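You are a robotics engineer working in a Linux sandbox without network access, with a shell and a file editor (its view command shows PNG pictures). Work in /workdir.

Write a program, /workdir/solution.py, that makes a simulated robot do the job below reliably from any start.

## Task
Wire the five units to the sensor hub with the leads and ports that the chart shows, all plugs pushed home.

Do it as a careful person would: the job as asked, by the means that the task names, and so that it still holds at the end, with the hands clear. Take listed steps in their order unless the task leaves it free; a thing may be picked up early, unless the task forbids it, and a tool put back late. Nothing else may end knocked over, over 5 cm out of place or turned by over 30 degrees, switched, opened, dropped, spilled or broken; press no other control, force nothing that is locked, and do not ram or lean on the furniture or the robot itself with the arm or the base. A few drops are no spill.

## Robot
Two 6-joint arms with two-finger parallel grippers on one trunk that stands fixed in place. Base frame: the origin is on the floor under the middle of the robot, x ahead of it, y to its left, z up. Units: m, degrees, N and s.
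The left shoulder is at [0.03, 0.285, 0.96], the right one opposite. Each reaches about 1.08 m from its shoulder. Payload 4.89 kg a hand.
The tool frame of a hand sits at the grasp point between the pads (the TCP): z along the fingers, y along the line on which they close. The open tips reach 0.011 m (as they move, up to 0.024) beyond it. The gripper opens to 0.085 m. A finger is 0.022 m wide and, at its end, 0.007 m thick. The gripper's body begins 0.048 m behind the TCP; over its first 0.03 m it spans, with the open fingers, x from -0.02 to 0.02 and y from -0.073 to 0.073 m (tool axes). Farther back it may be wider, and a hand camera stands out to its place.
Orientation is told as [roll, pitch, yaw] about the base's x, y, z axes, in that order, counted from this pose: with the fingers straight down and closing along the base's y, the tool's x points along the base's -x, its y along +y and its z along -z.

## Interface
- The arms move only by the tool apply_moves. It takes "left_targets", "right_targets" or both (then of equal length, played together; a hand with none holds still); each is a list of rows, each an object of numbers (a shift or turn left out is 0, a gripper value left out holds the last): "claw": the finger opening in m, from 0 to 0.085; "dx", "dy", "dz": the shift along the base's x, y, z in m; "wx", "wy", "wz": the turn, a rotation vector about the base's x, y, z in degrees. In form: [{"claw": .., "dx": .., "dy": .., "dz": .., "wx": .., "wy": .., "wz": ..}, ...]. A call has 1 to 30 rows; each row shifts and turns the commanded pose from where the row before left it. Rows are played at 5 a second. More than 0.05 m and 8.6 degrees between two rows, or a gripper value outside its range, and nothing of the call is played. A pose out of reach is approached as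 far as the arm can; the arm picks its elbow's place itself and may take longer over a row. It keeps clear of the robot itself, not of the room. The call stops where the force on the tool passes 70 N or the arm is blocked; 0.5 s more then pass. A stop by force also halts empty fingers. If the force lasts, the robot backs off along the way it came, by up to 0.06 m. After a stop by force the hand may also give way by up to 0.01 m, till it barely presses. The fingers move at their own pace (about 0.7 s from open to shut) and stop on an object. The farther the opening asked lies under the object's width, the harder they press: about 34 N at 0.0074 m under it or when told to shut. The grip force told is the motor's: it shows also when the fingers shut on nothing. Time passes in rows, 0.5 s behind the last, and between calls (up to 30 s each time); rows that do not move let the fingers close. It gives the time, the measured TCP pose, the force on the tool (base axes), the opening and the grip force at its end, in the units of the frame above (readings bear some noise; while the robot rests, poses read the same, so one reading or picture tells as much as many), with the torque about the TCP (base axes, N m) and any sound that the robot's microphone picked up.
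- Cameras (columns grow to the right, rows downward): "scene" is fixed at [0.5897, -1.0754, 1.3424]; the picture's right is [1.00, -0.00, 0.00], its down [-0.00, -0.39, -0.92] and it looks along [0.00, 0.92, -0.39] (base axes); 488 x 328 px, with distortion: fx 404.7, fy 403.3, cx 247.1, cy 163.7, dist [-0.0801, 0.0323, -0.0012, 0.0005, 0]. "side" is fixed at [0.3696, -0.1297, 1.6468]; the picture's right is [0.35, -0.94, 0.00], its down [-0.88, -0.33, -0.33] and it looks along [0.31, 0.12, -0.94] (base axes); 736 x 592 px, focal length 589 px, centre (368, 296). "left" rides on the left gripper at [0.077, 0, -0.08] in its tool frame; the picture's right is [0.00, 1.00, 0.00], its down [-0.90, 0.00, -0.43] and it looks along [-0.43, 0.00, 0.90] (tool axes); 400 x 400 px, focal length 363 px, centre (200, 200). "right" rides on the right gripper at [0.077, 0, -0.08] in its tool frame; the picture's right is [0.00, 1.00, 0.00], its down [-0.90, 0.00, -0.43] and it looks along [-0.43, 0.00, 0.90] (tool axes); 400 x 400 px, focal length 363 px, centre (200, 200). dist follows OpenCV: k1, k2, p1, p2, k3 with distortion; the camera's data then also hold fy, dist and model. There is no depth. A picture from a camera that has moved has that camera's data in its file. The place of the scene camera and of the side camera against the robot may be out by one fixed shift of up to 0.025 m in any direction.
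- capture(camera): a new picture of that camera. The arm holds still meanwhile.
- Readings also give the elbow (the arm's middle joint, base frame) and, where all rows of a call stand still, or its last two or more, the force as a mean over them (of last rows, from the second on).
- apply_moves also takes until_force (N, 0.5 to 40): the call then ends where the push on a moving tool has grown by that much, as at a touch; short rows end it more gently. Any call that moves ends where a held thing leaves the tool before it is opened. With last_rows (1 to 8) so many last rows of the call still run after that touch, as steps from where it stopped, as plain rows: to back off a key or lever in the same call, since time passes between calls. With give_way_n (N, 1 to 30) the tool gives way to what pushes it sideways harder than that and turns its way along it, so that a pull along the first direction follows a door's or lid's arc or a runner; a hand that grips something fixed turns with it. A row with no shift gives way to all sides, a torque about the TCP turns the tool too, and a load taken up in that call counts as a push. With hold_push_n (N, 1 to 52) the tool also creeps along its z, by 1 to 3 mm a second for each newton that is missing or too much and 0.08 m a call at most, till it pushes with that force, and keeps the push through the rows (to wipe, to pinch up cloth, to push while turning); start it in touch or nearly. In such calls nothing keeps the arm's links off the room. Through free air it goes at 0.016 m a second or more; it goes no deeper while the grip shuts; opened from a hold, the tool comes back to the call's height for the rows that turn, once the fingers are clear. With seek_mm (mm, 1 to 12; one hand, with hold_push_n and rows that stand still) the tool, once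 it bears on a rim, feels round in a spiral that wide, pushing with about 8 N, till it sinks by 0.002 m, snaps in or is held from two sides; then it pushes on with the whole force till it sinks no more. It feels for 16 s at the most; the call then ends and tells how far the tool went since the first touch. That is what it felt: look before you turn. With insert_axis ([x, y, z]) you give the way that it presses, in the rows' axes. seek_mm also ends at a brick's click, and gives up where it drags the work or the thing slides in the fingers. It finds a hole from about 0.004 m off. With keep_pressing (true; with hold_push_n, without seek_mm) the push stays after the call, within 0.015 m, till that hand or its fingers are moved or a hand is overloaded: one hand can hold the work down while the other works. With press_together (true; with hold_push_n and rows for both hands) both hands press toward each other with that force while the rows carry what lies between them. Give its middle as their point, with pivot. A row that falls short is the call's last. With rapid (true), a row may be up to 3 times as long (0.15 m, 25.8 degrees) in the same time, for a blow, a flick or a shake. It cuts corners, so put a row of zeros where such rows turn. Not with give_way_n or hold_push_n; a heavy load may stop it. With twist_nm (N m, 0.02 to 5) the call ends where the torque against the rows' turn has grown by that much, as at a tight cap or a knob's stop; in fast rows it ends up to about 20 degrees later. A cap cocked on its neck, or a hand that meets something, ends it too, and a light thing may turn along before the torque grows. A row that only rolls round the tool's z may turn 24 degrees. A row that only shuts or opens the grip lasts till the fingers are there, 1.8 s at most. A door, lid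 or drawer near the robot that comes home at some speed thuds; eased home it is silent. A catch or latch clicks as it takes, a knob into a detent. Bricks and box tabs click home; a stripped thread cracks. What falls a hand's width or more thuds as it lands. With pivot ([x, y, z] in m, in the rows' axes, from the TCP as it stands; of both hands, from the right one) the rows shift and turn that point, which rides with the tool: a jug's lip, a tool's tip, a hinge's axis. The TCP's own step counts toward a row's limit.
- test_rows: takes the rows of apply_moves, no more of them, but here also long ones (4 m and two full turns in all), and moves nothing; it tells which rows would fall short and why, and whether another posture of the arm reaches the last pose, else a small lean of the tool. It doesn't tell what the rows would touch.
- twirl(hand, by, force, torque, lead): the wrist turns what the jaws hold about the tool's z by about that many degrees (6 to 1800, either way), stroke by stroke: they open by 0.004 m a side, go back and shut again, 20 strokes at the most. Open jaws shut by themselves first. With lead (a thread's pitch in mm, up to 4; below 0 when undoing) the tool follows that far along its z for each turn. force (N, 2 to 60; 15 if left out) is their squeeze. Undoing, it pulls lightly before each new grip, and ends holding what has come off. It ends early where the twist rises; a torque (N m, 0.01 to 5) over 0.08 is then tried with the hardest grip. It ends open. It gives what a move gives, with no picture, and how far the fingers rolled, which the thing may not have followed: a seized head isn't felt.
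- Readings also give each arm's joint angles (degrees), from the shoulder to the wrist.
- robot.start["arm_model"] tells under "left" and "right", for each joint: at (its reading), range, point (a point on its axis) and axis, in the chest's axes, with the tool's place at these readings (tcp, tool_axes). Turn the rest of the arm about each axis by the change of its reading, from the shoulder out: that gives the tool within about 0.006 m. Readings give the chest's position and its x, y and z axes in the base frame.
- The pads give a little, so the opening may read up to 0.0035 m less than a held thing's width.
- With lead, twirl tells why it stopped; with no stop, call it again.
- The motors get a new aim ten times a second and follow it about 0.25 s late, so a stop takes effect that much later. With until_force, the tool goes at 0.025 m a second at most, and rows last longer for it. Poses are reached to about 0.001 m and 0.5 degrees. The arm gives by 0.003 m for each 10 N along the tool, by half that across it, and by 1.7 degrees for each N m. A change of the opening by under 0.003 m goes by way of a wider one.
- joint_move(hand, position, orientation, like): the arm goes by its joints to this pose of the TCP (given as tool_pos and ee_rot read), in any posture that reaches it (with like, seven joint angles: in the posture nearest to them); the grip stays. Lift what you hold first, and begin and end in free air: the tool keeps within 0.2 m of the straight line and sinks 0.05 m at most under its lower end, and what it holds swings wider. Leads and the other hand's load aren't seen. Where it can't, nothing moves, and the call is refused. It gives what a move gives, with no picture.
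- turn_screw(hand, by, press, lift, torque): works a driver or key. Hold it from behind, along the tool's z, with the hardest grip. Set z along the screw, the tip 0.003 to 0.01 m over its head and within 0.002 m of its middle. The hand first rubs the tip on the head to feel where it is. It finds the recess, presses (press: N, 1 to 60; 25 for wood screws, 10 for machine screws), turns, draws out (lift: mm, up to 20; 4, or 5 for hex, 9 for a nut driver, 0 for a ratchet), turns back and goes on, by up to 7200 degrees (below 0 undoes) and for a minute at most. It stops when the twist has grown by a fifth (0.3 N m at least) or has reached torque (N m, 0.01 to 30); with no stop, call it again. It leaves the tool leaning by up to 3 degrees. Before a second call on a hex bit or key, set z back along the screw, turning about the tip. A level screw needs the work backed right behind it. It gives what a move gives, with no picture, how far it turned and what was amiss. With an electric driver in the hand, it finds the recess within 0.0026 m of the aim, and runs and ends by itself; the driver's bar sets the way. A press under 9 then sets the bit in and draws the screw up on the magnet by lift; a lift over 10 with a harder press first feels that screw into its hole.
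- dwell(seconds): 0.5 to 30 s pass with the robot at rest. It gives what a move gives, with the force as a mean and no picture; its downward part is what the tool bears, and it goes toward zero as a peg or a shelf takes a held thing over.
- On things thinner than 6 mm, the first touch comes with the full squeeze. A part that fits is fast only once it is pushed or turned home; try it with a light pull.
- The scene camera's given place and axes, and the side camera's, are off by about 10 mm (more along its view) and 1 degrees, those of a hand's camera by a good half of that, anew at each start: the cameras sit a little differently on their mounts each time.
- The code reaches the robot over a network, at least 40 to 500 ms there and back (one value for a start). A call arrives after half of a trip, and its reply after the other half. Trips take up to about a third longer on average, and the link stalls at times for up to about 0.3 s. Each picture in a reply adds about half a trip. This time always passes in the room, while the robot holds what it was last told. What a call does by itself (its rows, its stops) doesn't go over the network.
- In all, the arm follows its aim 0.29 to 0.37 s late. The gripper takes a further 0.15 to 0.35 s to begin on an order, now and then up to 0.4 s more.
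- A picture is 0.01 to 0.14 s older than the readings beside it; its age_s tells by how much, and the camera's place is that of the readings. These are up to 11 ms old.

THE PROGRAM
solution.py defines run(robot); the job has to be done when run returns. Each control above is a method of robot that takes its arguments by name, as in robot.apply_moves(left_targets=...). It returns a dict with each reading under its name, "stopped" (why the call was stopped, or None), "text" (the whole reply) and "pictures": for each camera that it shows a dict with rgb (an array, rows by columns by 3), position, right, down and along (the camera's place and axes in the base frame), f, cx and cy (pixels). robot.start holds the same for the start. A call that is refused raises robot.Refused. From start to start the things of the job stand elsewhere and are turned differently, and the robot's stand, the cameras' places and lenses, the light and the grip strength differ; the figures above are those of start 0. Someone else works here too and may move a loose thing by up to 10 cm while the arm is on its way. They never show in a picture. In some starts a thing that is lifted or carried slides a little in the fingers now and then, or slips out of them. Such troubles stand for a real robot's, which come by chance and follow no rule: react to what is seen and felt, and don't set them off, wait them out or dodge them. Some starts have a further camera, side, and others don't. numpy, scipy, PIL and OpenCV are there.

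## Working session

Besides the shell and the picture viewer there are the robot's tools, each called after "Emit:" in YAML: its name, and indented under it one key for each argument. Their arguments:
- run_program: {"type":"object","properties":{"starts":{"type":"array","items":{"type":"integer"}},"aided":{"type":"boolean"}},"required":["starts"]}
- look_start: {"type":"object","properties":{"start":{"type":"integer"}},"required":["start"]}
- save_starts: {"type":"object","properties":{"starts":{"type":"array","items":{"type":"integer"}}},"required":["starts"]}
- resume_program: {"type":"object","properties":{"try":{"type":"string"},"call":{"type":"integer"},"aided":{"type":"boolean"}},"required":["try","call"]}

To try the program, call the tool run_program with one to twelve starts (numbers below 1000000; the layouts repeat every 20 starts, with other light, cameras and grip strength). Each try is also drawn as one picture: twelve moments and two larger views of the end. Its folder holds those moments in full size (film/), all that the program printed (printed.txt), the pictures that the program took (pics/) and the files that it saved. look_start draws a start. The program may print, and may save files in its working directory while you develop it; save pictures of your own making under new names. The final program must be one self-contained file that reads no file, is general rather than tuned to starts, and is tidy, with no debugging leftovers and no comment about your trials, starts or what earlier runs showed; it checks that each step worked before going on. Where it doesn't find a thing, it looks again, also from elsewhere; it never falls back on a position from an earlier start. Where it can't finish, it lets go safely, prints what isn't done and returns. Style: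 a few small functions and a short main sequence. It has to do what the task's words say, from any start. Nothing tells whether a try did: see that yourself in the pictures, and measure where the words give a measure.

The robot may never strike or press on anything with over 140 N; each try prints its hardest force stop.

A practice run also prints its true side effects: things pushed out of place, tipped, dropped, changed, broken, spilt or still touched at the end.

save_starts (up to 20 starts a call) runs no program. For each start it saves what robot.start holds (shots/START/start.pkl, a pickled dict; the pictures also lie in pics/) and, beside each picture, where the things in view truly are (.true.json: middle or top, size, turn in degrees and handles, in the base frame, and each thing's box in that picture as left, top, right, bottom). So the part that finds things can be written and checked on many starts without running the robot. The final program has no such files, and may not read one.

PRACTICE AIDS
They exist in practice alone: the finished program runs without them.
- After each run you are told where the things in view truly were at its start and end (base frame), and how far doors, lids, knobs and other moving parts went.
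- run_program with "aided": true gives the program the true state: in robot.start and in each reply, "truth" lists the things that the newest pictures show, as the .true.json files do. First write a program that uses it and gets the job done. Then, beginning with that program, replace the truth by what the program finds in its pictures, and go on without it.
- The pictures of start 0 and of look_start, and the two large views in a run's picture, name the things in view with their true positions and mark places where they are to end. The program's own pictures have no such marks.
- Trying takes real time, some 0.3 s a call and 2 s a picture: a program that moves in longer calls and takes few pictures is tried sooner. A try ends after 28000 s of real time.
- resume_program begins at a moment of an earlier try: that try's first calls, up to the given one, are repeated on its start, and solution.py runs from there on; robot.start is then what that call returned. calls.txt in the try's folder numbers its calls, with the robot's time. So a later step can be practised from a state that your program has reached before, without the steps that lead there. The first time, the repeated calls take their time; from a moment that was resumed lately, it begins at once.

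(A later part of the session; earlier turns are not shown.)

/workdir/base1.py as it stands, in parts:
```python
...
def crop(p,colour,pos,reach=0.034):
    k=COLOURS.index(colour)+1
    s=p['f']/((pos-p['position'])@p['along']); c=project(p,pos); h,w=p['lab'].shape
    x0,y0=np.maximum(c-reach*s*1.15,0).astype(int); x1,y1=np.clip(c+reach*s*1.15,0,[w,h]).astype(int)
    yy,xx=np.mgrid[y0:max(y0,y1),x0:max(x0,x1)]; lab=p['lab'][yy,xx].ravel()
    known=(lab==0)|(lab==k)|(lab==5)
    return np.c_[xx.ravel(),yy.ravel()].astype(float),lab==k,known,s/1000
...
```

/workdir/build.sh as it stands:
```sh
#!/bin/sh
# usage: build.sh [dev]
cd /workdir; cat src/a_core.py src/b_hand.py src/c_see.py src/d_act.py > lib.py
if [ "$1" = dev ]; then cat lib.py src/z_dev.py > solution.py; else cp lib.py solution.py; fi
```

```bash
cd /workdir && grep -A8 "c229\] push_home" runs/022_start255/log.txt | cut -c1-200; echo; for f in runs/02*/log.txt; do grep -h -B3 -A1 "^ *seek" $f | grep -E "mv c|seek" | sed "s|^ *|${f:5:12} |" | cut -c1-130; done | grep -E "stopped|seek" | cut -c1-120 | head -30; python3 show.py 022_255:208,216,222,228,373,404,419,402
```

```text
      [440s c229] push_home H [-0.013, 0.145, 0.0399, 0.0, 0.0]
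        mv c230 to [-0.0207, 0.1449, 0.0591] err [-5.4  0.3  0.2] att [ 0.  14.4 -0.1] F [-1.4 -0.1  0.1] op 0.0138 snap stopped in row 10 (right hand): the force on the tool changed by as much as was
      = True
    = True
    grip c231 0.023 -> 0.0229 0.1 F [-0.6  0.6  0.3]  
    mv c232 to [-0.0261, 0.1452, 0.1293] err [ 1.  -0.6 -0.9] att [ 0.  14.4 -0.1] F [-0.   0.3  0.5] op 0.0229  
  = True
  lying V235 ([0.0015, 0.147, 0.007, 0.0, 0.0] 0.7465)
  lying V235 ([-0.207, 0.064, 0.007, 281.6667, 0.0] 0.901)

020_start227 seek snap stopped in row 5 (right hand): it sank and bears again, or is held from two sides; the commanded 
021_start226 mv c376 to [-0.0174, -0.147, 0.0589] err [-13.4   0.9   0.5] att [-0.  15.5  0. ] F [4.  1.3 1.5] op 0.0139
021_start226 seek snap stopped in row 5 (right hand): it sank and bears again, or is held from two sides; the commanded 
021_start313 seek snap stopped in row 5 (right hand): it sank and bears again, or is held from two sides; the commanded 
021_start313 mv c316 to [-0.0127, -0.2956, 0.0612] err [-15.9   0.4   0.7] att [-0.2  9.  -0.1] F [0.7 1.  0.6] op 0.014
021_start313 seek snap stopped in row 5 (right hand): it sank and bears again, or is held from two sides; the commanded 
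022_start255 seek  stopped in row 5 (right hand): it sank and bears again, or is held from two sides; the commanded pose
022_start255 mv c224 to [-0.0207, 0.1455, 0.0581] err [-11.9  -0.2   1. ] att [ 0.1 15.1 -0.2] F [0.8 0.5 3.7] op 0.0138
022_start255 seek  stopped in row 5 (right hand): it sank and bears again, or is held from two sides; the commanded pose
022_start255 mv c375 to [-0.0148, -0.2205, 0.0599] err [-17.4   0.6   0.3] att [ 0.3 14.6 -0.1] F [0.6 3.  1.7] op 0.013
022_start255 seek snap stopped in row 5 (right hand): it sank and bears again, or is held from two sides; the commanded 
022_start269 mv c293 to [-0.0141, -0.2944, 0.0597] err [-13.8  -0.9   0.6] att [0.1 9.2 0. ] F [-1.1 -1.9  1.6] op 0.014
022_start269 seek snap stopped in row 5 (right hand): it sank and bears again, or is held from two sides; the commanded 
022_start272 mv c107 to [-0.0176, 0.2183, 0.0608] err [-16.2   0.5  -1.5] att [ 0.1 14.8  0.3] F [0.6 3.  1.7] op 0.0141
022_start272 seek snap stopped in row 5 (right hand): it sank and bears again, or is held from two sides; the commanded 
022_start333 seek snap stopped in row 5 (right hand): it sank and bears again, or is held from two sides; the commanded 
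```

View /workdir/v/a.png

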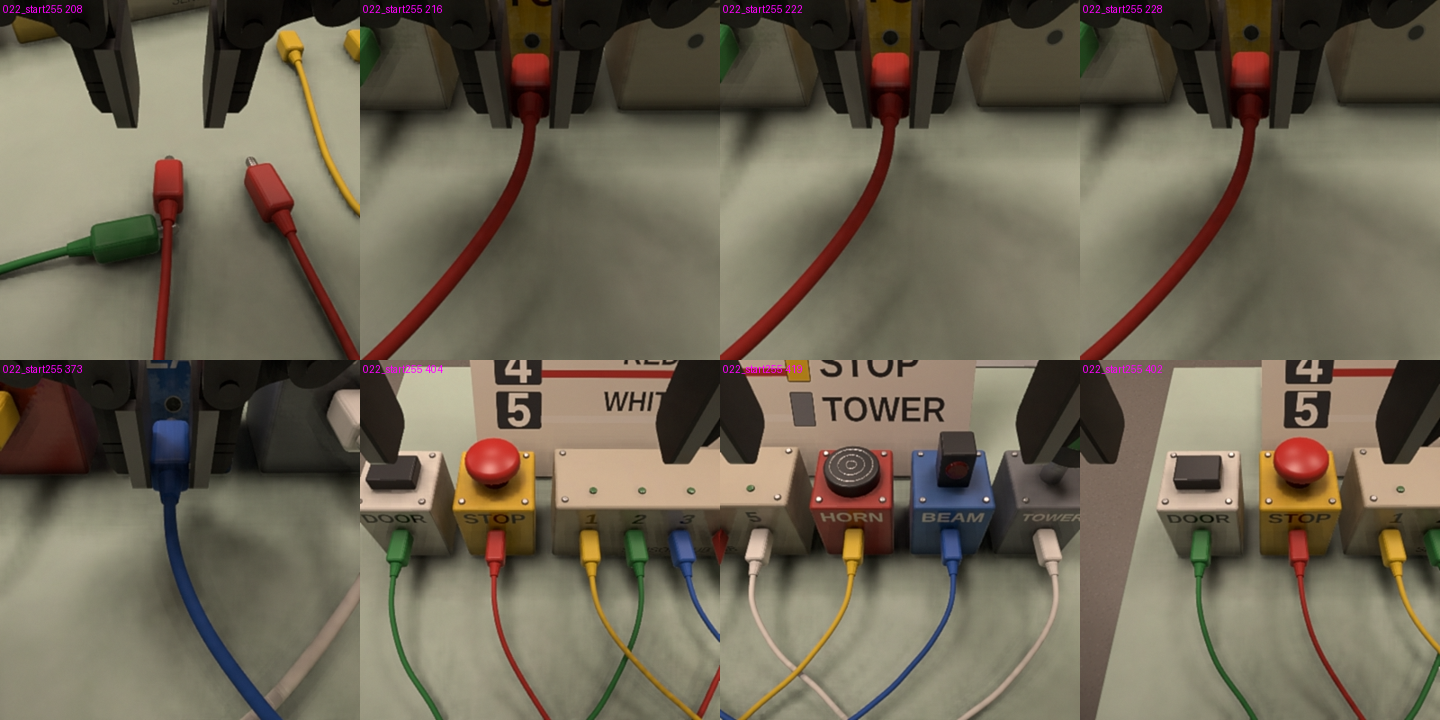

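```bash
cd /workdir && ./build.sh && cp solution.py final_022.py && python3 -c "import solution" && wc -l solution.py && grep -nE "open\(|pickle|print\(|truth|import |trial|earlier run|layout|debug|TODO|sleep" solution.py; echo; grep -niE "start" solution.py | grep -E '"""|#' ; tail -22 solution.py
```

```text
1156 solution.py
7:import copy
8:import itertools
10:import cv2
11:import numpy as np
12:from scipy import ndimage
13:from scipy.optimize import least_squares, linear_sum_assignment
14:from scipy.sparse.csgraph import dijkstra
15:from scipy.spatial import cKDTree
16:from scipy.spatial.transform import Rotation
1153:        print("Stopped, since", reason)
1156:        print("Not done: these leads are not plugged in at both ends:", ", ".join(unfinished))

570:    """How far along a cable each of its points lies from the start at the least, going straight on at crossings."""
        colour = next_lead(bench, turns)
        wire_lead(bench, colour, may_wait=colour not in turns)
        turns.append(colour)
        if not bench.unfinished() or "pop" in bench.hand.sounds:
            inspect_ports(bench)
        if turns.count(colour) % 3 == 0 and len(bench.missing(colour)) == 1:
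            start_over(bench, colour)


def run(robot):
    hand, bench = Hand(robot), None
    try:
        park_left_arm(robot)
        bench = Bench(hand)
        wire_all(bench)
        hand.move(np.array([OPEN_X, 0, 0.35]))
    except (Failed, robot.Refused) as reason:
        let_go(hand)
        print("Stopped, since", reason)
    unfinished = bench.unfinished() if bench else COLOURS
    if unfinished:
        print("Not done: these leads are not plugged in at both ends:", ", ".join(unfinished))
```

Emit:
run_program:
  starts: [1000,1002,1003,1005,1006,1008,1009,1011,1012,1013,1015,1018]

```text
start 1000: the program ran to its end; ended at 766 s after 397 calls; force stops 0; side effects: none; picture: runs/023_start1000/film.png
truly, at the start (base frame, m): green lead middle [0.422, 0.099, 0.743]; green plug middle [0.498, 0.175, 0.747], turned -59.0 degrees; green plug middle [0.525, 0.128, 0.747], turned -59.0 degrees; red lead middle [0.529, 0.006, 0.744]; red plug middle [0.573, 0.113, 0.747], turned -31.0 degrees; red plug middle [0.598, 0.073, 0.748], turned -26.0 degrees; white lead middle [0.778, -0.264, 0.743]; white plug middle [0.797, -0.158, 0.747], turned -24.0 degrees; white plug middle [0.846, -0.18, 0.747], turned -24.0 degrees; blue lead middle [0.621, -0.13, 0.743]; blue plug middle [0.707, -0.066, 0.747], turned -68.0 degrees; blue plug middle [0.727, -0.116, 0.747], turned -68.0 degrees; yellow lead middle [0.605, -0.015, 0.744]; yellow plug middle [0.682, 0.058, 0.747], turned -60.0 degrees; yellow plug middle [0.709, 0.012, 0.747], turned -62.0 degrees; wiring chart middle [0.895, 0.218, 0.873], turned -46.0 degrees
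truly, at the end (base frame, m): green lead middle [0.575, 0.13, 0.762]; green plug middle [0.576, 0.261, 0.78], turned -45.0 degrees; green plug middle [0.706, 0.131, 0.78], turned -45.0 degrees; red lead middle [0.627, 0.076, 0.76]; red plug middle [0.629, 0.208, 0.78], turned -45.0 degrees; red plug middle [0.756, 0.08, 0.78], turned -48.0 degrees; white lead middle [0.8, -0.086, 0.764]; white plug middle [0.782, 0.054, 0.78], turned -45.0 degrees; white plug middle [0.939, -0.104, 0.78], turned -45.0 degrees; blue lead middle [0.749, -0.032, 0.76]; blue plug middle [0.731, 0.105, 0.78], turned -45.0 degrees; blue plug middle [0.887, -0.05, 0.78], turned -45.0 degrees; yellow lead middle [0.696, 0.018, 0.764]; yellow plug middle [0.68, 0.156, 0.78], turned -45.0 degrees; yellow plug middle [0.834, 0.003, 0.78], turned -45.0 degrees

start 1002: the program ran to its end; ended at 676 s after 339 calls; force stops 0; side effects: none; picture: runs/023_start1002/film.png
truly, at the start (base frame, m): green lead middle [0.424, 0.089, 0.743]; green plug middle [0.472, 0.184, 0.747], turned -41.0 degrees; green plug middle [0.513, 0.149, 0.747], turned -41.0 degrees; red lead middle [0.499, 0.032, 0.743]; red plug middle [0.546, 0.129, 0.747], turned -40.0 degrees; red plug middle [0.587, 0.094, 0.747], turned -40.0 degrees; white lead middle [0.784, -0.291, 0.743]; white plug middle [0.825, -0.192, 0.747], turned -36.0 degrees; white plug middle [0.868, -0.224, 0.747], turned -36.0 degrees; blue lead middle [0.703, -0.148, 0.743]; blue plug middle [0.789, -0.084, 0.747], turned -68.0 degrees; blue plug middle [0.809, -0.135, 0.747], turned -68.0 degrees; yellow lead middle [0.605, -0.132, 0.743]; yellow plug middle [0.601, -0.026, 0.747], turned -13.0 degrees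; yellow plug middle [0.654, -0.037, 0.747], turned -13.0 degrees; wiring chart middle [0.865, 0.186, 0.873], turned -45.0 degrees
truly, at the end (base frame, m): green lead middle [0.54, 0.094, 0.76]; green plug middle [0.54, 0.225, 0.78], turned -45.0 degrees; green plug middle [0.67, 0.095, 0.78], turned -45.0 degrees; red lead middle [0.591, 0.043, 0.76]; red plug middle [0.593, 0.173, 0.78], turned -45.0 degrees; red plug middle [0.721, 0.045, 0.78], turned -45.0 degrees; white lead middle [0.765, -0.121, 0.762]; white plug middle [0.747, 0.019, 0.78], turned -45.0 degrees; white plug middle [0.904, -0.139, 0.78], turned -45.0 degrees; blue lead middle [0.714, -0.069, 0.762]; blue plug middle [0.696, 0.07, 0.78], turned -45.0 degrees; blue plug middle [0.851, -0.086, 0.78], turned -45.0 degrees; yellow lead middle [0.661, -0.016, 0.759]; yellow plug middle [0.645, 0.121, 0.78], turned -45.0 degrees; yellow plug middle [0.798, -0.033, 0.78], turned -45.0 degrees

start 1003: the program ran to its end; ended at 697 s after 320 calls; force stops 0; side effects: none; picture: runs/023_start1003/film.png
truly, at the start (base frame, m): green lead middle [0.389, 0.008, 0.743]; green plug middle [0.445, 0.099, 0.747], turned -46.0 degrees; green plug middle [0.482, 0.06, 0.747], turned -46.0 degrees; red lead middle [0.511, -0.002, 0.744]; red plug middle [0.575, 0.085, 0.747], turned -49.0 degrees; red plug middle [0.61, 0.04, 0.747], turned -55.0 degrees; white lead middle [0.787, -0.244, 0.743]; white plug middle [0.814, -0.14, 0.747], turned -29.0 degrees; white plug middle [0.861, -0.166, 0.747], turned -29.0 degrees; blue lead middle [0.711, -0.16, 0.743]; blue plug middle [0.748, -0.06, 0.747], turned -35.0 degrees; blue plug middle [0.792, -0.09, 0.747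], turned -35.0 degrees; yellow lead middle [0.573, -0.029, 0.743]; yellow plug middle [0.667, 0.021, 0.747], turned -77.0 degrees; yellow plug middle [0.68, -0.031, 0.747], turned -77.0 degrees; wiring chart middle [0.863, 0.184, 0.873], turned -44.0 degrees
truly, at the end (base frame, m): green lead middle [0.54, 0.095, 0.76]; green plug middle [0.54, 0.226, 0.78], turned -45.0 degrees; green plug middle [0.67, 0.095, 0.78], turned -45.0 degrees; red lead middle [0.591, 0.043, 0.76]; red plug middle [0.593, 0.172, 0.78], turned -45.0 degrees; red plug middle [0.721, 0.045, 0.78], turned -45.0 degrees; white lead middle [0.765, -0.122, 0.764]; white plug middle [0.747, 0.019, 0.78], turned -45.0 degrees; white plug middle [0.905, -0.139, 0.78], turned -45.0 degrees; blue lead middle [0.713, -0.069, 0.763]; blue plug middle [0.696, 0.07, 0.78], turned -45.0 degrees; blue plug middle [0.851, -0.086, 0.78], turned -45.0 degrees; yellow lead middle [0.66, -0.016, 0.762]; yellow plug middle [0.645, 0.121, 0.78], turned -45.0 degrees; yellow plug middle [0.798, -0.033, 0.78], turned -45.0 degrees

start 1005: the program ran to its end; ended at 773 s after 379 calls; force stops 0; side effects: none; picture: runs/023_start1005/film.png
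truly, at the start (base frame, m): green lead middle [0.536, 0.01, 0.743]; green plug middle [0.536, 0.113, 0.747], turned -19.0 degrees; green plug middle [0.598, 0.105, 0.747], turned -23.0 degrees; red lead middle [0.553, -0.027, 0.745]; red plug middle [0.646, 0.026, 0.747], turned -70.0 degrees; red plug middle [0.653, -0.003, 0.747], turned -64.0 degrees; white lead middle [0.84, -0.224, 0.743]; white plug middle [0.889, -0.128, 0.747], turned -41.0 degrees; white plug middle [0.929, -0.163, 0.747], turned -41.0 degrees; blue lead middle [0.777, -0.131, 0.743]; blue plug middle [0.827, -0.036, 0.747], turned -42.0 degrees; blue plug middle [0.867, -0.073, 0.747], turned -42.0 degrees; yellow lead middle [0.665, -0.103, 0.743]; yellow plug middle [0.736, -0.023, 0.747], turned -56.0 degrees; yellow plug middle [0.766, -0.068, 0.747], turned -56.0 degrees
truly, at the end (base frame, m): green lead middle [0.61, 0.094, 0.762]; green plug middle [0.611, 0.226, 0.78], turned -45.0 degrees; green plug middle [0.741, 0.095, 0.78], turned -45.0 degrees; red lead middle [0.662, 0.043, 0.76]; red plug middle [0.664, 0.173, 0.78], turned -45.0 degrees; red plug middle [0.792, 0.045, 0.78], turned -45.0 degrees; white lead middle [0.835, -0.121, 0.763]; white plug middle [0.818, 0.019, 0.78], turned -45.0 degrees; white plug middle [0.975, -0.139, 0.779], turned -45.0 degrees; blue lead middle [0.784, -0.069, 0.763]; blue plug middle [0.767, 0.07, 0.78], turned -45.0 degrees; blue plug middle [0.922, -0.086, 0.78], turned -45.0 degrees; yellow lead middle [0.731, -0.017, 0.763]; yellow plug middle [0.716, 0.121, 0.78], turned -45.0 degrees; yellow plug middle [0.869, -0.033, 0.78], turned -45.0 degrees

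start 1006: the program ran to its end; ended at 683 s after 361 calls; force stops 0; side effects: none; picture: runs/023_start1006/film.png
truly, at the start (base frame, m): green lead middle [0.434, 0.033, 0.743]; green plug middle [0.508, 0.112, 0.747], turned -57.0 degrees; green plug middle [0.537, 0.066, 0.747], turned -57.0 degrees; red lead middle [0.515, -0.058, 0.743]; red plug middle [0.592, 0.017, 0.747], turned -60.0 degrees; red plug middle [0.619, -0.03, 0.747], turned -60.0 degrees; white lead middle [0.686, -0.286, 0.743]; white plug middle [0.777, -0.229, 0.747], turned -72.0 degrees; white plug middle [0.793, -0.28, 0.747], turned -72.0 degrees; blue lead middle [0.728, -0.226, 0.749]; blue plug middle [0.759, -0.126, 0.747], turned -31.0 degrees; blue plug middle [0.805, -0.154, 0.747], turned -31.0 degrees; yellow lead middle [0.642, -0.15, 0.743]; yellow plug middle [0.681, -0.05, 0.747], turned -36.0 degrees; yellow plug middle [0.725, -0.082, 0.747], turned -36.0 degrees; wiring chart middle [0.858, 0.111, 0.873], turned -44.0 degrees
truly, at the end (base frame, m): green lead middle [0.54, 0.024, 0.76]; green plug middle [0.54, 0.155, 0.78], turned -45.0 degrees; green plug middle [0.67, 0.025, 0.78], turned -45.0 degrees; red lead middle [0.591, -0.028, 0.761]; red plug middle [0.593, 0.102, 0.78], turned -45.0 degrees; red plug middle [0.721, -0.026, 0.78], turned -45.0 degrees; white lead middle [0.765, -0.192, 0.765]; white plug middle [0.747, -0.052, 0.78], turned -45.0 degrees; white plug middle [0.904, -0.209, 0.78], turned -45.0 degrees; blue lead middle [0.713, -0.139, 0.763]; blue plug middle [0.696, -0.001, 0.78], turned -45.0 degrees; blue plug middle [0.851, -0.156, 0.78], turned -45.0 degrees; yellow lead middle [0.66, -0.088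, 0.764]; yellow plug middle [0.645, 0.05, 0.78], turned -44.0 degrees; yellow plug middle [0.798, -0.103, 0.78], turned -45.0 degrees

start 1008: the program ran to its end; ended at 593 s after 307 calls; force stops 0; side effects: none; picture: runs/023_start1008/film.png
truly, at the start (base frame, m): green lead middle [0.459, -0.151, 0.743]; green plug middle [0.519, -0.062, 0.747], turned -48.0 degrees; green plug middle [0.555, -0.102, 0.747], turned -48.0 degrees; red lead middle [0.571, -0.076, 0.743]; red plug middle [0.605, 0.026, 0.747], turned -33.0 degrees; red plug middle [0.65, -0.003, 0.747], turned -33.0 degrees; white lead middle [0.714, -0.404, 0.743]; white plug middle [0.769, -0.312, 0.747], turned -46.0 degrees; white plug middle [0.807, -0.35, 0.747], turned -45.0 degrees; blue lead middle [0.672, -0.319, 0.743]; blue plug middle [0.717, -0.222, 0.747], turned -39.0 degrees; blue plug middle [0.758, -0.256, 0.747], turned -39.0 degrees; yellow lead middle [0.594, -0.158, 0.743]; yellow plug middle [0.688, -0.101, 0.747], turned -83.0 degrees; yellow plug middle [0.695, -0.155, 0.747], turned -83.0 degrees; wiring chart middle [0.9, 0.079, 0.873], turned -45.0 degrees
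truly, at the end (base frame, m): green lead middle [0.575, -0.012, 0.76]; green plug middle [0.576, 0.119, 0.78], turned -44.0 degrees; green plug middle [0.706, -0.011, 0.779], turned -45.0 degrees; red lead middle [0.626, -0.063, 0.761]; red plug middle [0.629, 0.066, 0.78], turned -45.0 degrees; red plug middle [0.757, -0.061, 0.78], turned -45.0 degrees; white lead middle [0.801, -0.227, 0.76]; white plug middle [0.782, -0.087, 0.78], turned -45.0 degrees; white plug middle [0.94, -0.245, 0.78], turned -45.0 degrees; blue lead middle [0.748, -0.175, 0.765]; blue plug middle [0.731, -0.036, 0.78], turned -45.0 degrees; blue plug middle [0.887, -0.192, 0.78], turned -45.0 degrees; yellow lead middle [0.698, -0.126, 0.764]; yellow plug middle [0.68, 0.015, 0.78], turned -45.0 degrees; yellow plug middle [0.834, -0.139, 0.78], turned -45.0 degrees

start 1009: the program ran to its end; ended at 620 s after 328 calls; force stops 0; side effects: none; picture: runs/023_start1009/film.png
truly, at the start (base frame, m): green lead middle [0.466, 0.031, 0.743]; green plug middle [0.476, 0.138, 0.747], turned -20.0 degrees; green plug middle [0.527, 0.119, 0.747], turned -20.0 degrees; red lead middle [0.565, -0.012, 0.743]; red plug middle [0.604, 0.089, 0.747], turned -36.0 degrees; red plug middle [0.648, 0.057, 0.747], turned -36.0 degrees; white lead middle [0.763, -0.172, 0.744]; white plug middle [0.855, -0.113, 0.747], turned -71.0 degrees; white plug middle [0.86, -0.15, 0.747], turned -58.0 degrees; blue lead middle [0.736, -0.106, 0.744]; blue plug middle [0.773, -0.001, 0.747], turned -33.0 degrees; blue plug middle [0.819, -0.044, 0.747], turned -36.0 degrees; yellow lead middle [0.622, -0.081, 0.743]; yellow plug middle [0.691, 0.001, 0.747], turned -55.0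 degrees; yellow plug middle [0.721, -0.043, 0.747], turned -53.0 degrees; wiring chart middle [0.9, 0.221, 0.873], turned -45.0 degrees
truly, at the end (base frame, m): green lead middle [0.575, 0.131, 0.76]; green plug middle [0.576, 0.261, 0.78], turned -45.0 degrees; green plug middle [0.706, 0.131, 0.78], turned -45.0 degrees; red lead middle [0.626, 0.078, 0.761]; red plug middle [0.629, 0.208, 0.78], turned -45.0 degrees; red plug middle [0.757, 0.08, 0.78], turned -45.0 degrees; white lead middle [0.8, -0.086, 0.762]; white plug middle [0.782, 0.054, 0.779], turned -45.0 degrees; white plug middle [0.94, -0.103, 0.78], turned -45.0 degrees; blue lead middle [0.751, -0.036, 0.759]; blue plug middle [0.732, 0.104, 0.78], turned -41.0 degrees; blue plug middle [0.886, -0.05, 0.78], turned -47.0 degrees; yellow lead middle [0.695, 0.019, 0.763]; yellow plug middle [0.68, 0.156, 0.78], turned -45.0 degrees; yellow plug middle [0.834, 0.003, 0.78], turned -45.0 degrees

start 1011: the program ran to its end; ended at 802 s after 384 calls; force stops 0; side effects: none; picture: runs/023_start1011/film.png
truly, at the start (base frame, m): green lead middle [0.46, 0.087, 0.743]; green plug middle [0.542, 0.157, 0.747], turned -64.0 degrees; green plug middle [0.565, 0.108, 0.747], turned -64.0 degrees; red lead middle [0.586, 0.028, 0.743]; red plug middle [0.672, 0.092, 0.747], turned -68.0 degrees; red plug middle [0.692, 0.042, 0.747], turned -68.0 degrees; white lead middle [0.811, -0.234, 0.743]; white plug middle [0.856, -0.137, 0.747], turned -40.0 degrees; white plug middle [0.898, -0.171, 0.747], turned -40.0 degrees; blue lead middle [0.744, -0.124, 0.743]; blue plug middle [0.799, -0.035, 0.747], turned -44.0 degrees; blue plug middle [0.839, -0.071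, 0.747], turned -49.0 degrees; yellow lead middle [0.669, -0.081, 0.743]; yellow plug middle [0.723, 0.012, 0.747], turned -45.0 degrees; yellow plug middle [0.761, -0.027, 0.747], turned -45.0 degrees; wiring chart middle [0.935, 0.186, 0.873], turned -45.0 degrees
truly, at the end (base frame, m): green lead middle [0.611, 0.095, 0.759]; green plug middle [0.611, 0.226, 0.78], turned -45.0 degrees; green plug middle [0.741, 0.095, 0.779], turned -45.0 degrees; red lead middle [0.662, 0.043, 0.76]; red plug middle [0.664, 0.172, 0.78], turned -45.0 degrees; red plug middle [0.792, 0.045, 0.78], turned -45.0 degrees; white lead middle [0.835, -0.121, 0.764]; white plug middle [0.817, 0.019, 0.78], turned -45.0 degrees; white plug middle [0.975, -0.139, 0.78], turned -45.0 degrees; blue lead middle [0.783, -0.068, 0.763]; blue plug middle [0.767, 0.07, 0.779], turned -45.0 degrees; blue plug middle [0.922, -0.085, 0.78], turned -45.0 degrees; yellow lead middle [0.731, -0.017, 0.763]; yellow plug middle [0.716, 0.121, 0.78], turned -45.0 degrees; yellow plug middle [0.869, -0.033, 0.78], turned -45.0 degrees

start 1012: the program ran to its end; ended at 833 s after 410 calls; force stops 0; side effects: none; picture: runs/023_start1012/film.png
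truly, at the start (base frame, m): green lead middle [0.406, 0.023, 0.744]; green plug middle [0.473, 0.108, 0.747], turned -54.0 degrees; green plug middle [0.505, 0.063, 0.747], turned -51.0 degrees; red lead middle [0.48, 0.008, 0.743]; red plug middle [0.575, 0.057, 0.747], turned -77.0 degrees; red plug middle [0.587, 0.004, 0.747], turned -77.0 degrees; white lead middle [0.603, -0.242, 0.742]; white plug middle [0.681, -0.168, 0.748], turned -61.0 degrees; white plug middle [0.707, -0.216, 0.747], turned -61.0 degrees; blue lead middle [0.679, -0.18, 0.751]; blue plug middle [0.719, -0.109, 0.747], turned -19.0 degrees; blue plug middle [0.77, -0.128, 0.747], turned -20.0 degrees; yellow lead middle [0.606, -0.056, 0.743]; yellow plug middle [0.632, 0.05, 0.747], turned -34.0 degrees; yellow plug middle [0.677, 0.02, 0.747], turned -34.0 degrees; wiring chart middle [0.865, 0.186, 0.873], turned -45.0 degrees
truly, at the end (base frame, m): green lead middle [0.54, 0.094, 0.76]; green plug middle [0.54, 0.226, 0.78], turned -45.0 degrees; green plug middle [0.67, 0.096, 0.78], turned -45.0 degrees; red lead middle [0.591, 0.043, 0.761]; red plug middle [0.593, 0.173, 0.78], turned -45.0 degrees; red plug middle [0.721, 0.045, 0.78], turned -45.0 degrees; white lead middle [0.764, -0.12, 0.76]; white plug middle [0.747, 0.019, 0.78], turned -44.0 degrees; white plug middle [0.904, -0.138, 0.78], turned -48.0 degrees; blue lead middle [0.71, -0.064, 0.772]; blue plug middle [0.696, 0.07, 0.78], turned -44.0 degrees; blue plug middle [0.851, -0.086, 0.78], turned -45.0 degrees; yellow lead middle [0.662, -0.019, 0.764]; yellow plug middle [0.645, 0.121, 0.78], turned -45.0 degrees; yellow plug middle [0.798, -0.032, 0.78], turned -46.0 degrees

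start 1013: the program ran to its end; ended at 1046 s after 528 calls; force stops 0; side effects: none; picture: runs/023_start1013/film.png
truly, at the start (base frame, m): green lead middle [0.5, 0.035, 0.746]; green plug middle [0.489, 0.141, 0.747], turned -9.0 degrees; green plug middle [0.547, 0.134, 0.748], turned -14.0 degrees; red lead middle [0.514, 0.051, 0.76]; red plug middle [0.594, 0.114, 0.747], turned -98.0 degrees; red plug middle [0.619, 0.068, 0.748], turned 8.0 degrees; white lead middle [0.846, -0.222, 0.743]; white plug middle [0.859, -0.115, 0.747], turned -22.0 degrees; white plug middle [0.909, -0.135, 0.747], turned -22.0 degrees; blue lead middle [0.724, -0.187, 0.743]; blue plug middle [0.732, -0.081, 0.747], turned -19.0 degrees; blue plug middle [0.783, -0.099, 0.747], turned -19.0 degrees; yellow lead middle [0.686, -0.072, 0.743]; yellow plug middle [0.72, 0.029, 0.747], turned -34.0 degrees; yellow plug middle [0.765, -0.001, 0.747], turned -34.0 degrees; wiring chart middle [0.9, 0.221, 0.873], turned -45.0 degrees
truly, at the end (base frame, m): green lead middle [0.578, 0.125, 0.761]; green plug middle [0.576, 0.26, 0.78], turned -41.0 degrees; green plug middle [0.705, 0.131, 0.78], turned -47.0 degrees; red lead middle [0.631, 0.129, 0.771]; red plug middle [0.757, 0.08, 0.78], turned 101.0 degrees; red plug middle [0.629, 0.208, 0.78], turned -45.0 degrees; white lead middle [0.801, -0.086, 0.762]; white plug middle [0.782, 0.054, 0.78], turned -44.0 degrees; white plug middle [0.94, -0.103, 0.78], turned -45.0 degrees; blue lead middle [0.742, -0.026, 0.762]; blue plug middle [0.731, 0.104, 0.779], turned -42.0 degrees; blue plug middle [0.886, -0.05, 0.78], turned -48.0 degrees; yellow lead middle [0.701, 0.017, 0.759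]; yellow plug middle [0.681, 0.156, 0.78], turned -44.0 degrees; yellow plug middle [0.834, 0.003, 0.78], turned -45.0 degrees

start 1015: the program ran to its end; ended at 822 s after 365 calls; force stops 0; side effects: none; picture: runs/023_start1015/film.png
truly, at the start (base frame, m): green lead middle [0.327, 0.061, 0.743]; green plug middle [0.415, 0.121, 0.747], turned -70.0 degrees; green plug middle [0.434, 0.071, 0.747], turned -70.0 degrees; red lead middle [0.387, -0.042, 0.743]; red plug middle [0.471, 0.025, 0.747], turned -66.0 degrees; red plug middle [0.493, -0.024, 0.747], turned -66.0 degrees; white lead middle [0.573, -0.311, 0.743]; white plug middle [0.672, -0.268, 0.747], turned -81.0 degrees; white plug middle [0.68, -0.322, 0.747], turned -81.0 degrees; blue lead middle [0.633, -0.202, 0.743]; blue plug middle [0.675, -0.103, 0.747], turned -38.0 degrees; blue plug middle [0.718, -0.136, 0.747], turned -38.0 degrees; yellow lead middle [0.482, -0.136, 0.743]; yellow plug middle [0.569, -0.073, 0.747], turned -69.0 degrees; yellow plug middle [0.588, -0.124, 0.747], turned -69.0 degrees; wiring chart middle [0.794, 0.115, 0.873], turned -45.0 degrees
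truly, at the end (base frame, m): green lead middle [0.469, 0.025, 0.76]; green plug middle [0.47, 0.155, 0.78], turned -45.0 degrees; green plug middle [0.6, 0.025, 0.78], turned -46.0 degrees; red lead middle [0.52, -0.028, 0.76]; red plug middle [0.523, 0.102, 0.78], turned -45.0 degrees; red plug middle [0.651, -0.026, 0.78], turned -45.0 degrees; white lead middle [0.696, -0.192, 0.76]; white plug middle [0.676, -0.052, 0.78], turned -44.0 degrees; white plug middle [0.834, -0.209, 0.78], turned -45.0 degrees; blue lead middle [0.642, -0.14, 0.766]; blue plug middle [0.625, -0.001, 0.78], turned -45.0 degrees; blue plug middle [0.781, -0.156, 0.78], turned -45.0 degrees; yellow lead middle [0.589, -0.088, 0.764]; yellow plug middle [0.574, 0.05, 0.78], turned -45.0 degrees; yellow plug middle [0.728, -0.103, 0.78], turned -45.0 degrees

start 1018: the program ran to its end; ended at 766 s after 347 calls; force stops 0; side effects: none; picture: runs/023_start1018/film.png
truly, at the start (base frame, m): green lead middle [0.454, -0.193, 0.743]; green plug middle [0.49, -0.093, 0.747], turned -37.0 degrees; green plug middle [0.555, -0.139, 0.747], turned -51.0 degrees; red lead middle [0.553, -0.136, 0.744]; red plug middle [0.574, -0.031, 0.747], turned -26.0 degrees; red plug middle [0.619, -0.052, 0.747], turned -23.0 degrees; white lead middle [0.738, -0.417, 0.743]; white plug middle [0.759, -0.311, 0.747], turned -25.0 degrees; white plug middle [0.808, -0.335, 0.747], turned -25.0 degrees; blue lead middle [0.635, -0.254, 0.743]; blue plug middle [0.724, -0.199, 0.747], turned -72.0 degrees; blue plug middle [0.743, -0.249, 0.747], turned -73.0 degrees; yellow lead middle [0.577, -0.212, 0.744]; yellow plug middle [0.657, -0.134, 0.747], turned -55.0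 degrees; yellow plug middle [0.67, -0.176, 0.747], turned -52.0 degrees; wiring chart middle [0.865, 0.044, 0.873], turned -45.0 degrees
truly, at the end (base frame, m): green lead middle [0.54, -0.047, 0.76]; green plug middle [0.54, 0.084, 0.78], turned -45.0 degrees; green plug middle [0.67, -0.046, 0.78], turned -45.0 degrees; red lead middle [0.591, -0.099, 0.76]; red plug middle [0.593, 0.031, 0.78], turned -45.0 degrees; red plug middle [0.721, -0.097, 0.78], turned -45.0 degrees; white lead middle [0.765, -0.263, 0.762]; white plug middle [0.747, -0.122, 0.779], turned -45.0 degrees; white plug middle [0.905, -0.28, 0.78], turned -45.0 degrees; blue lead middle [0.714, -0.21, 0.762]; blue plug middle [0.696, -0.071, 0.78], turned -45.0 degrees; blue plug middle [0.851, -0.227, 0.779], turned -45.0 degrees; yellow lead middle [0.66, -0.158, 0.761]; yellow plug middle [0.645, -0.02, 0.78], turned -45.0 degrees; yellow plug middle [0.798, -0.174, 0.78], turned -45.0 degrees
```

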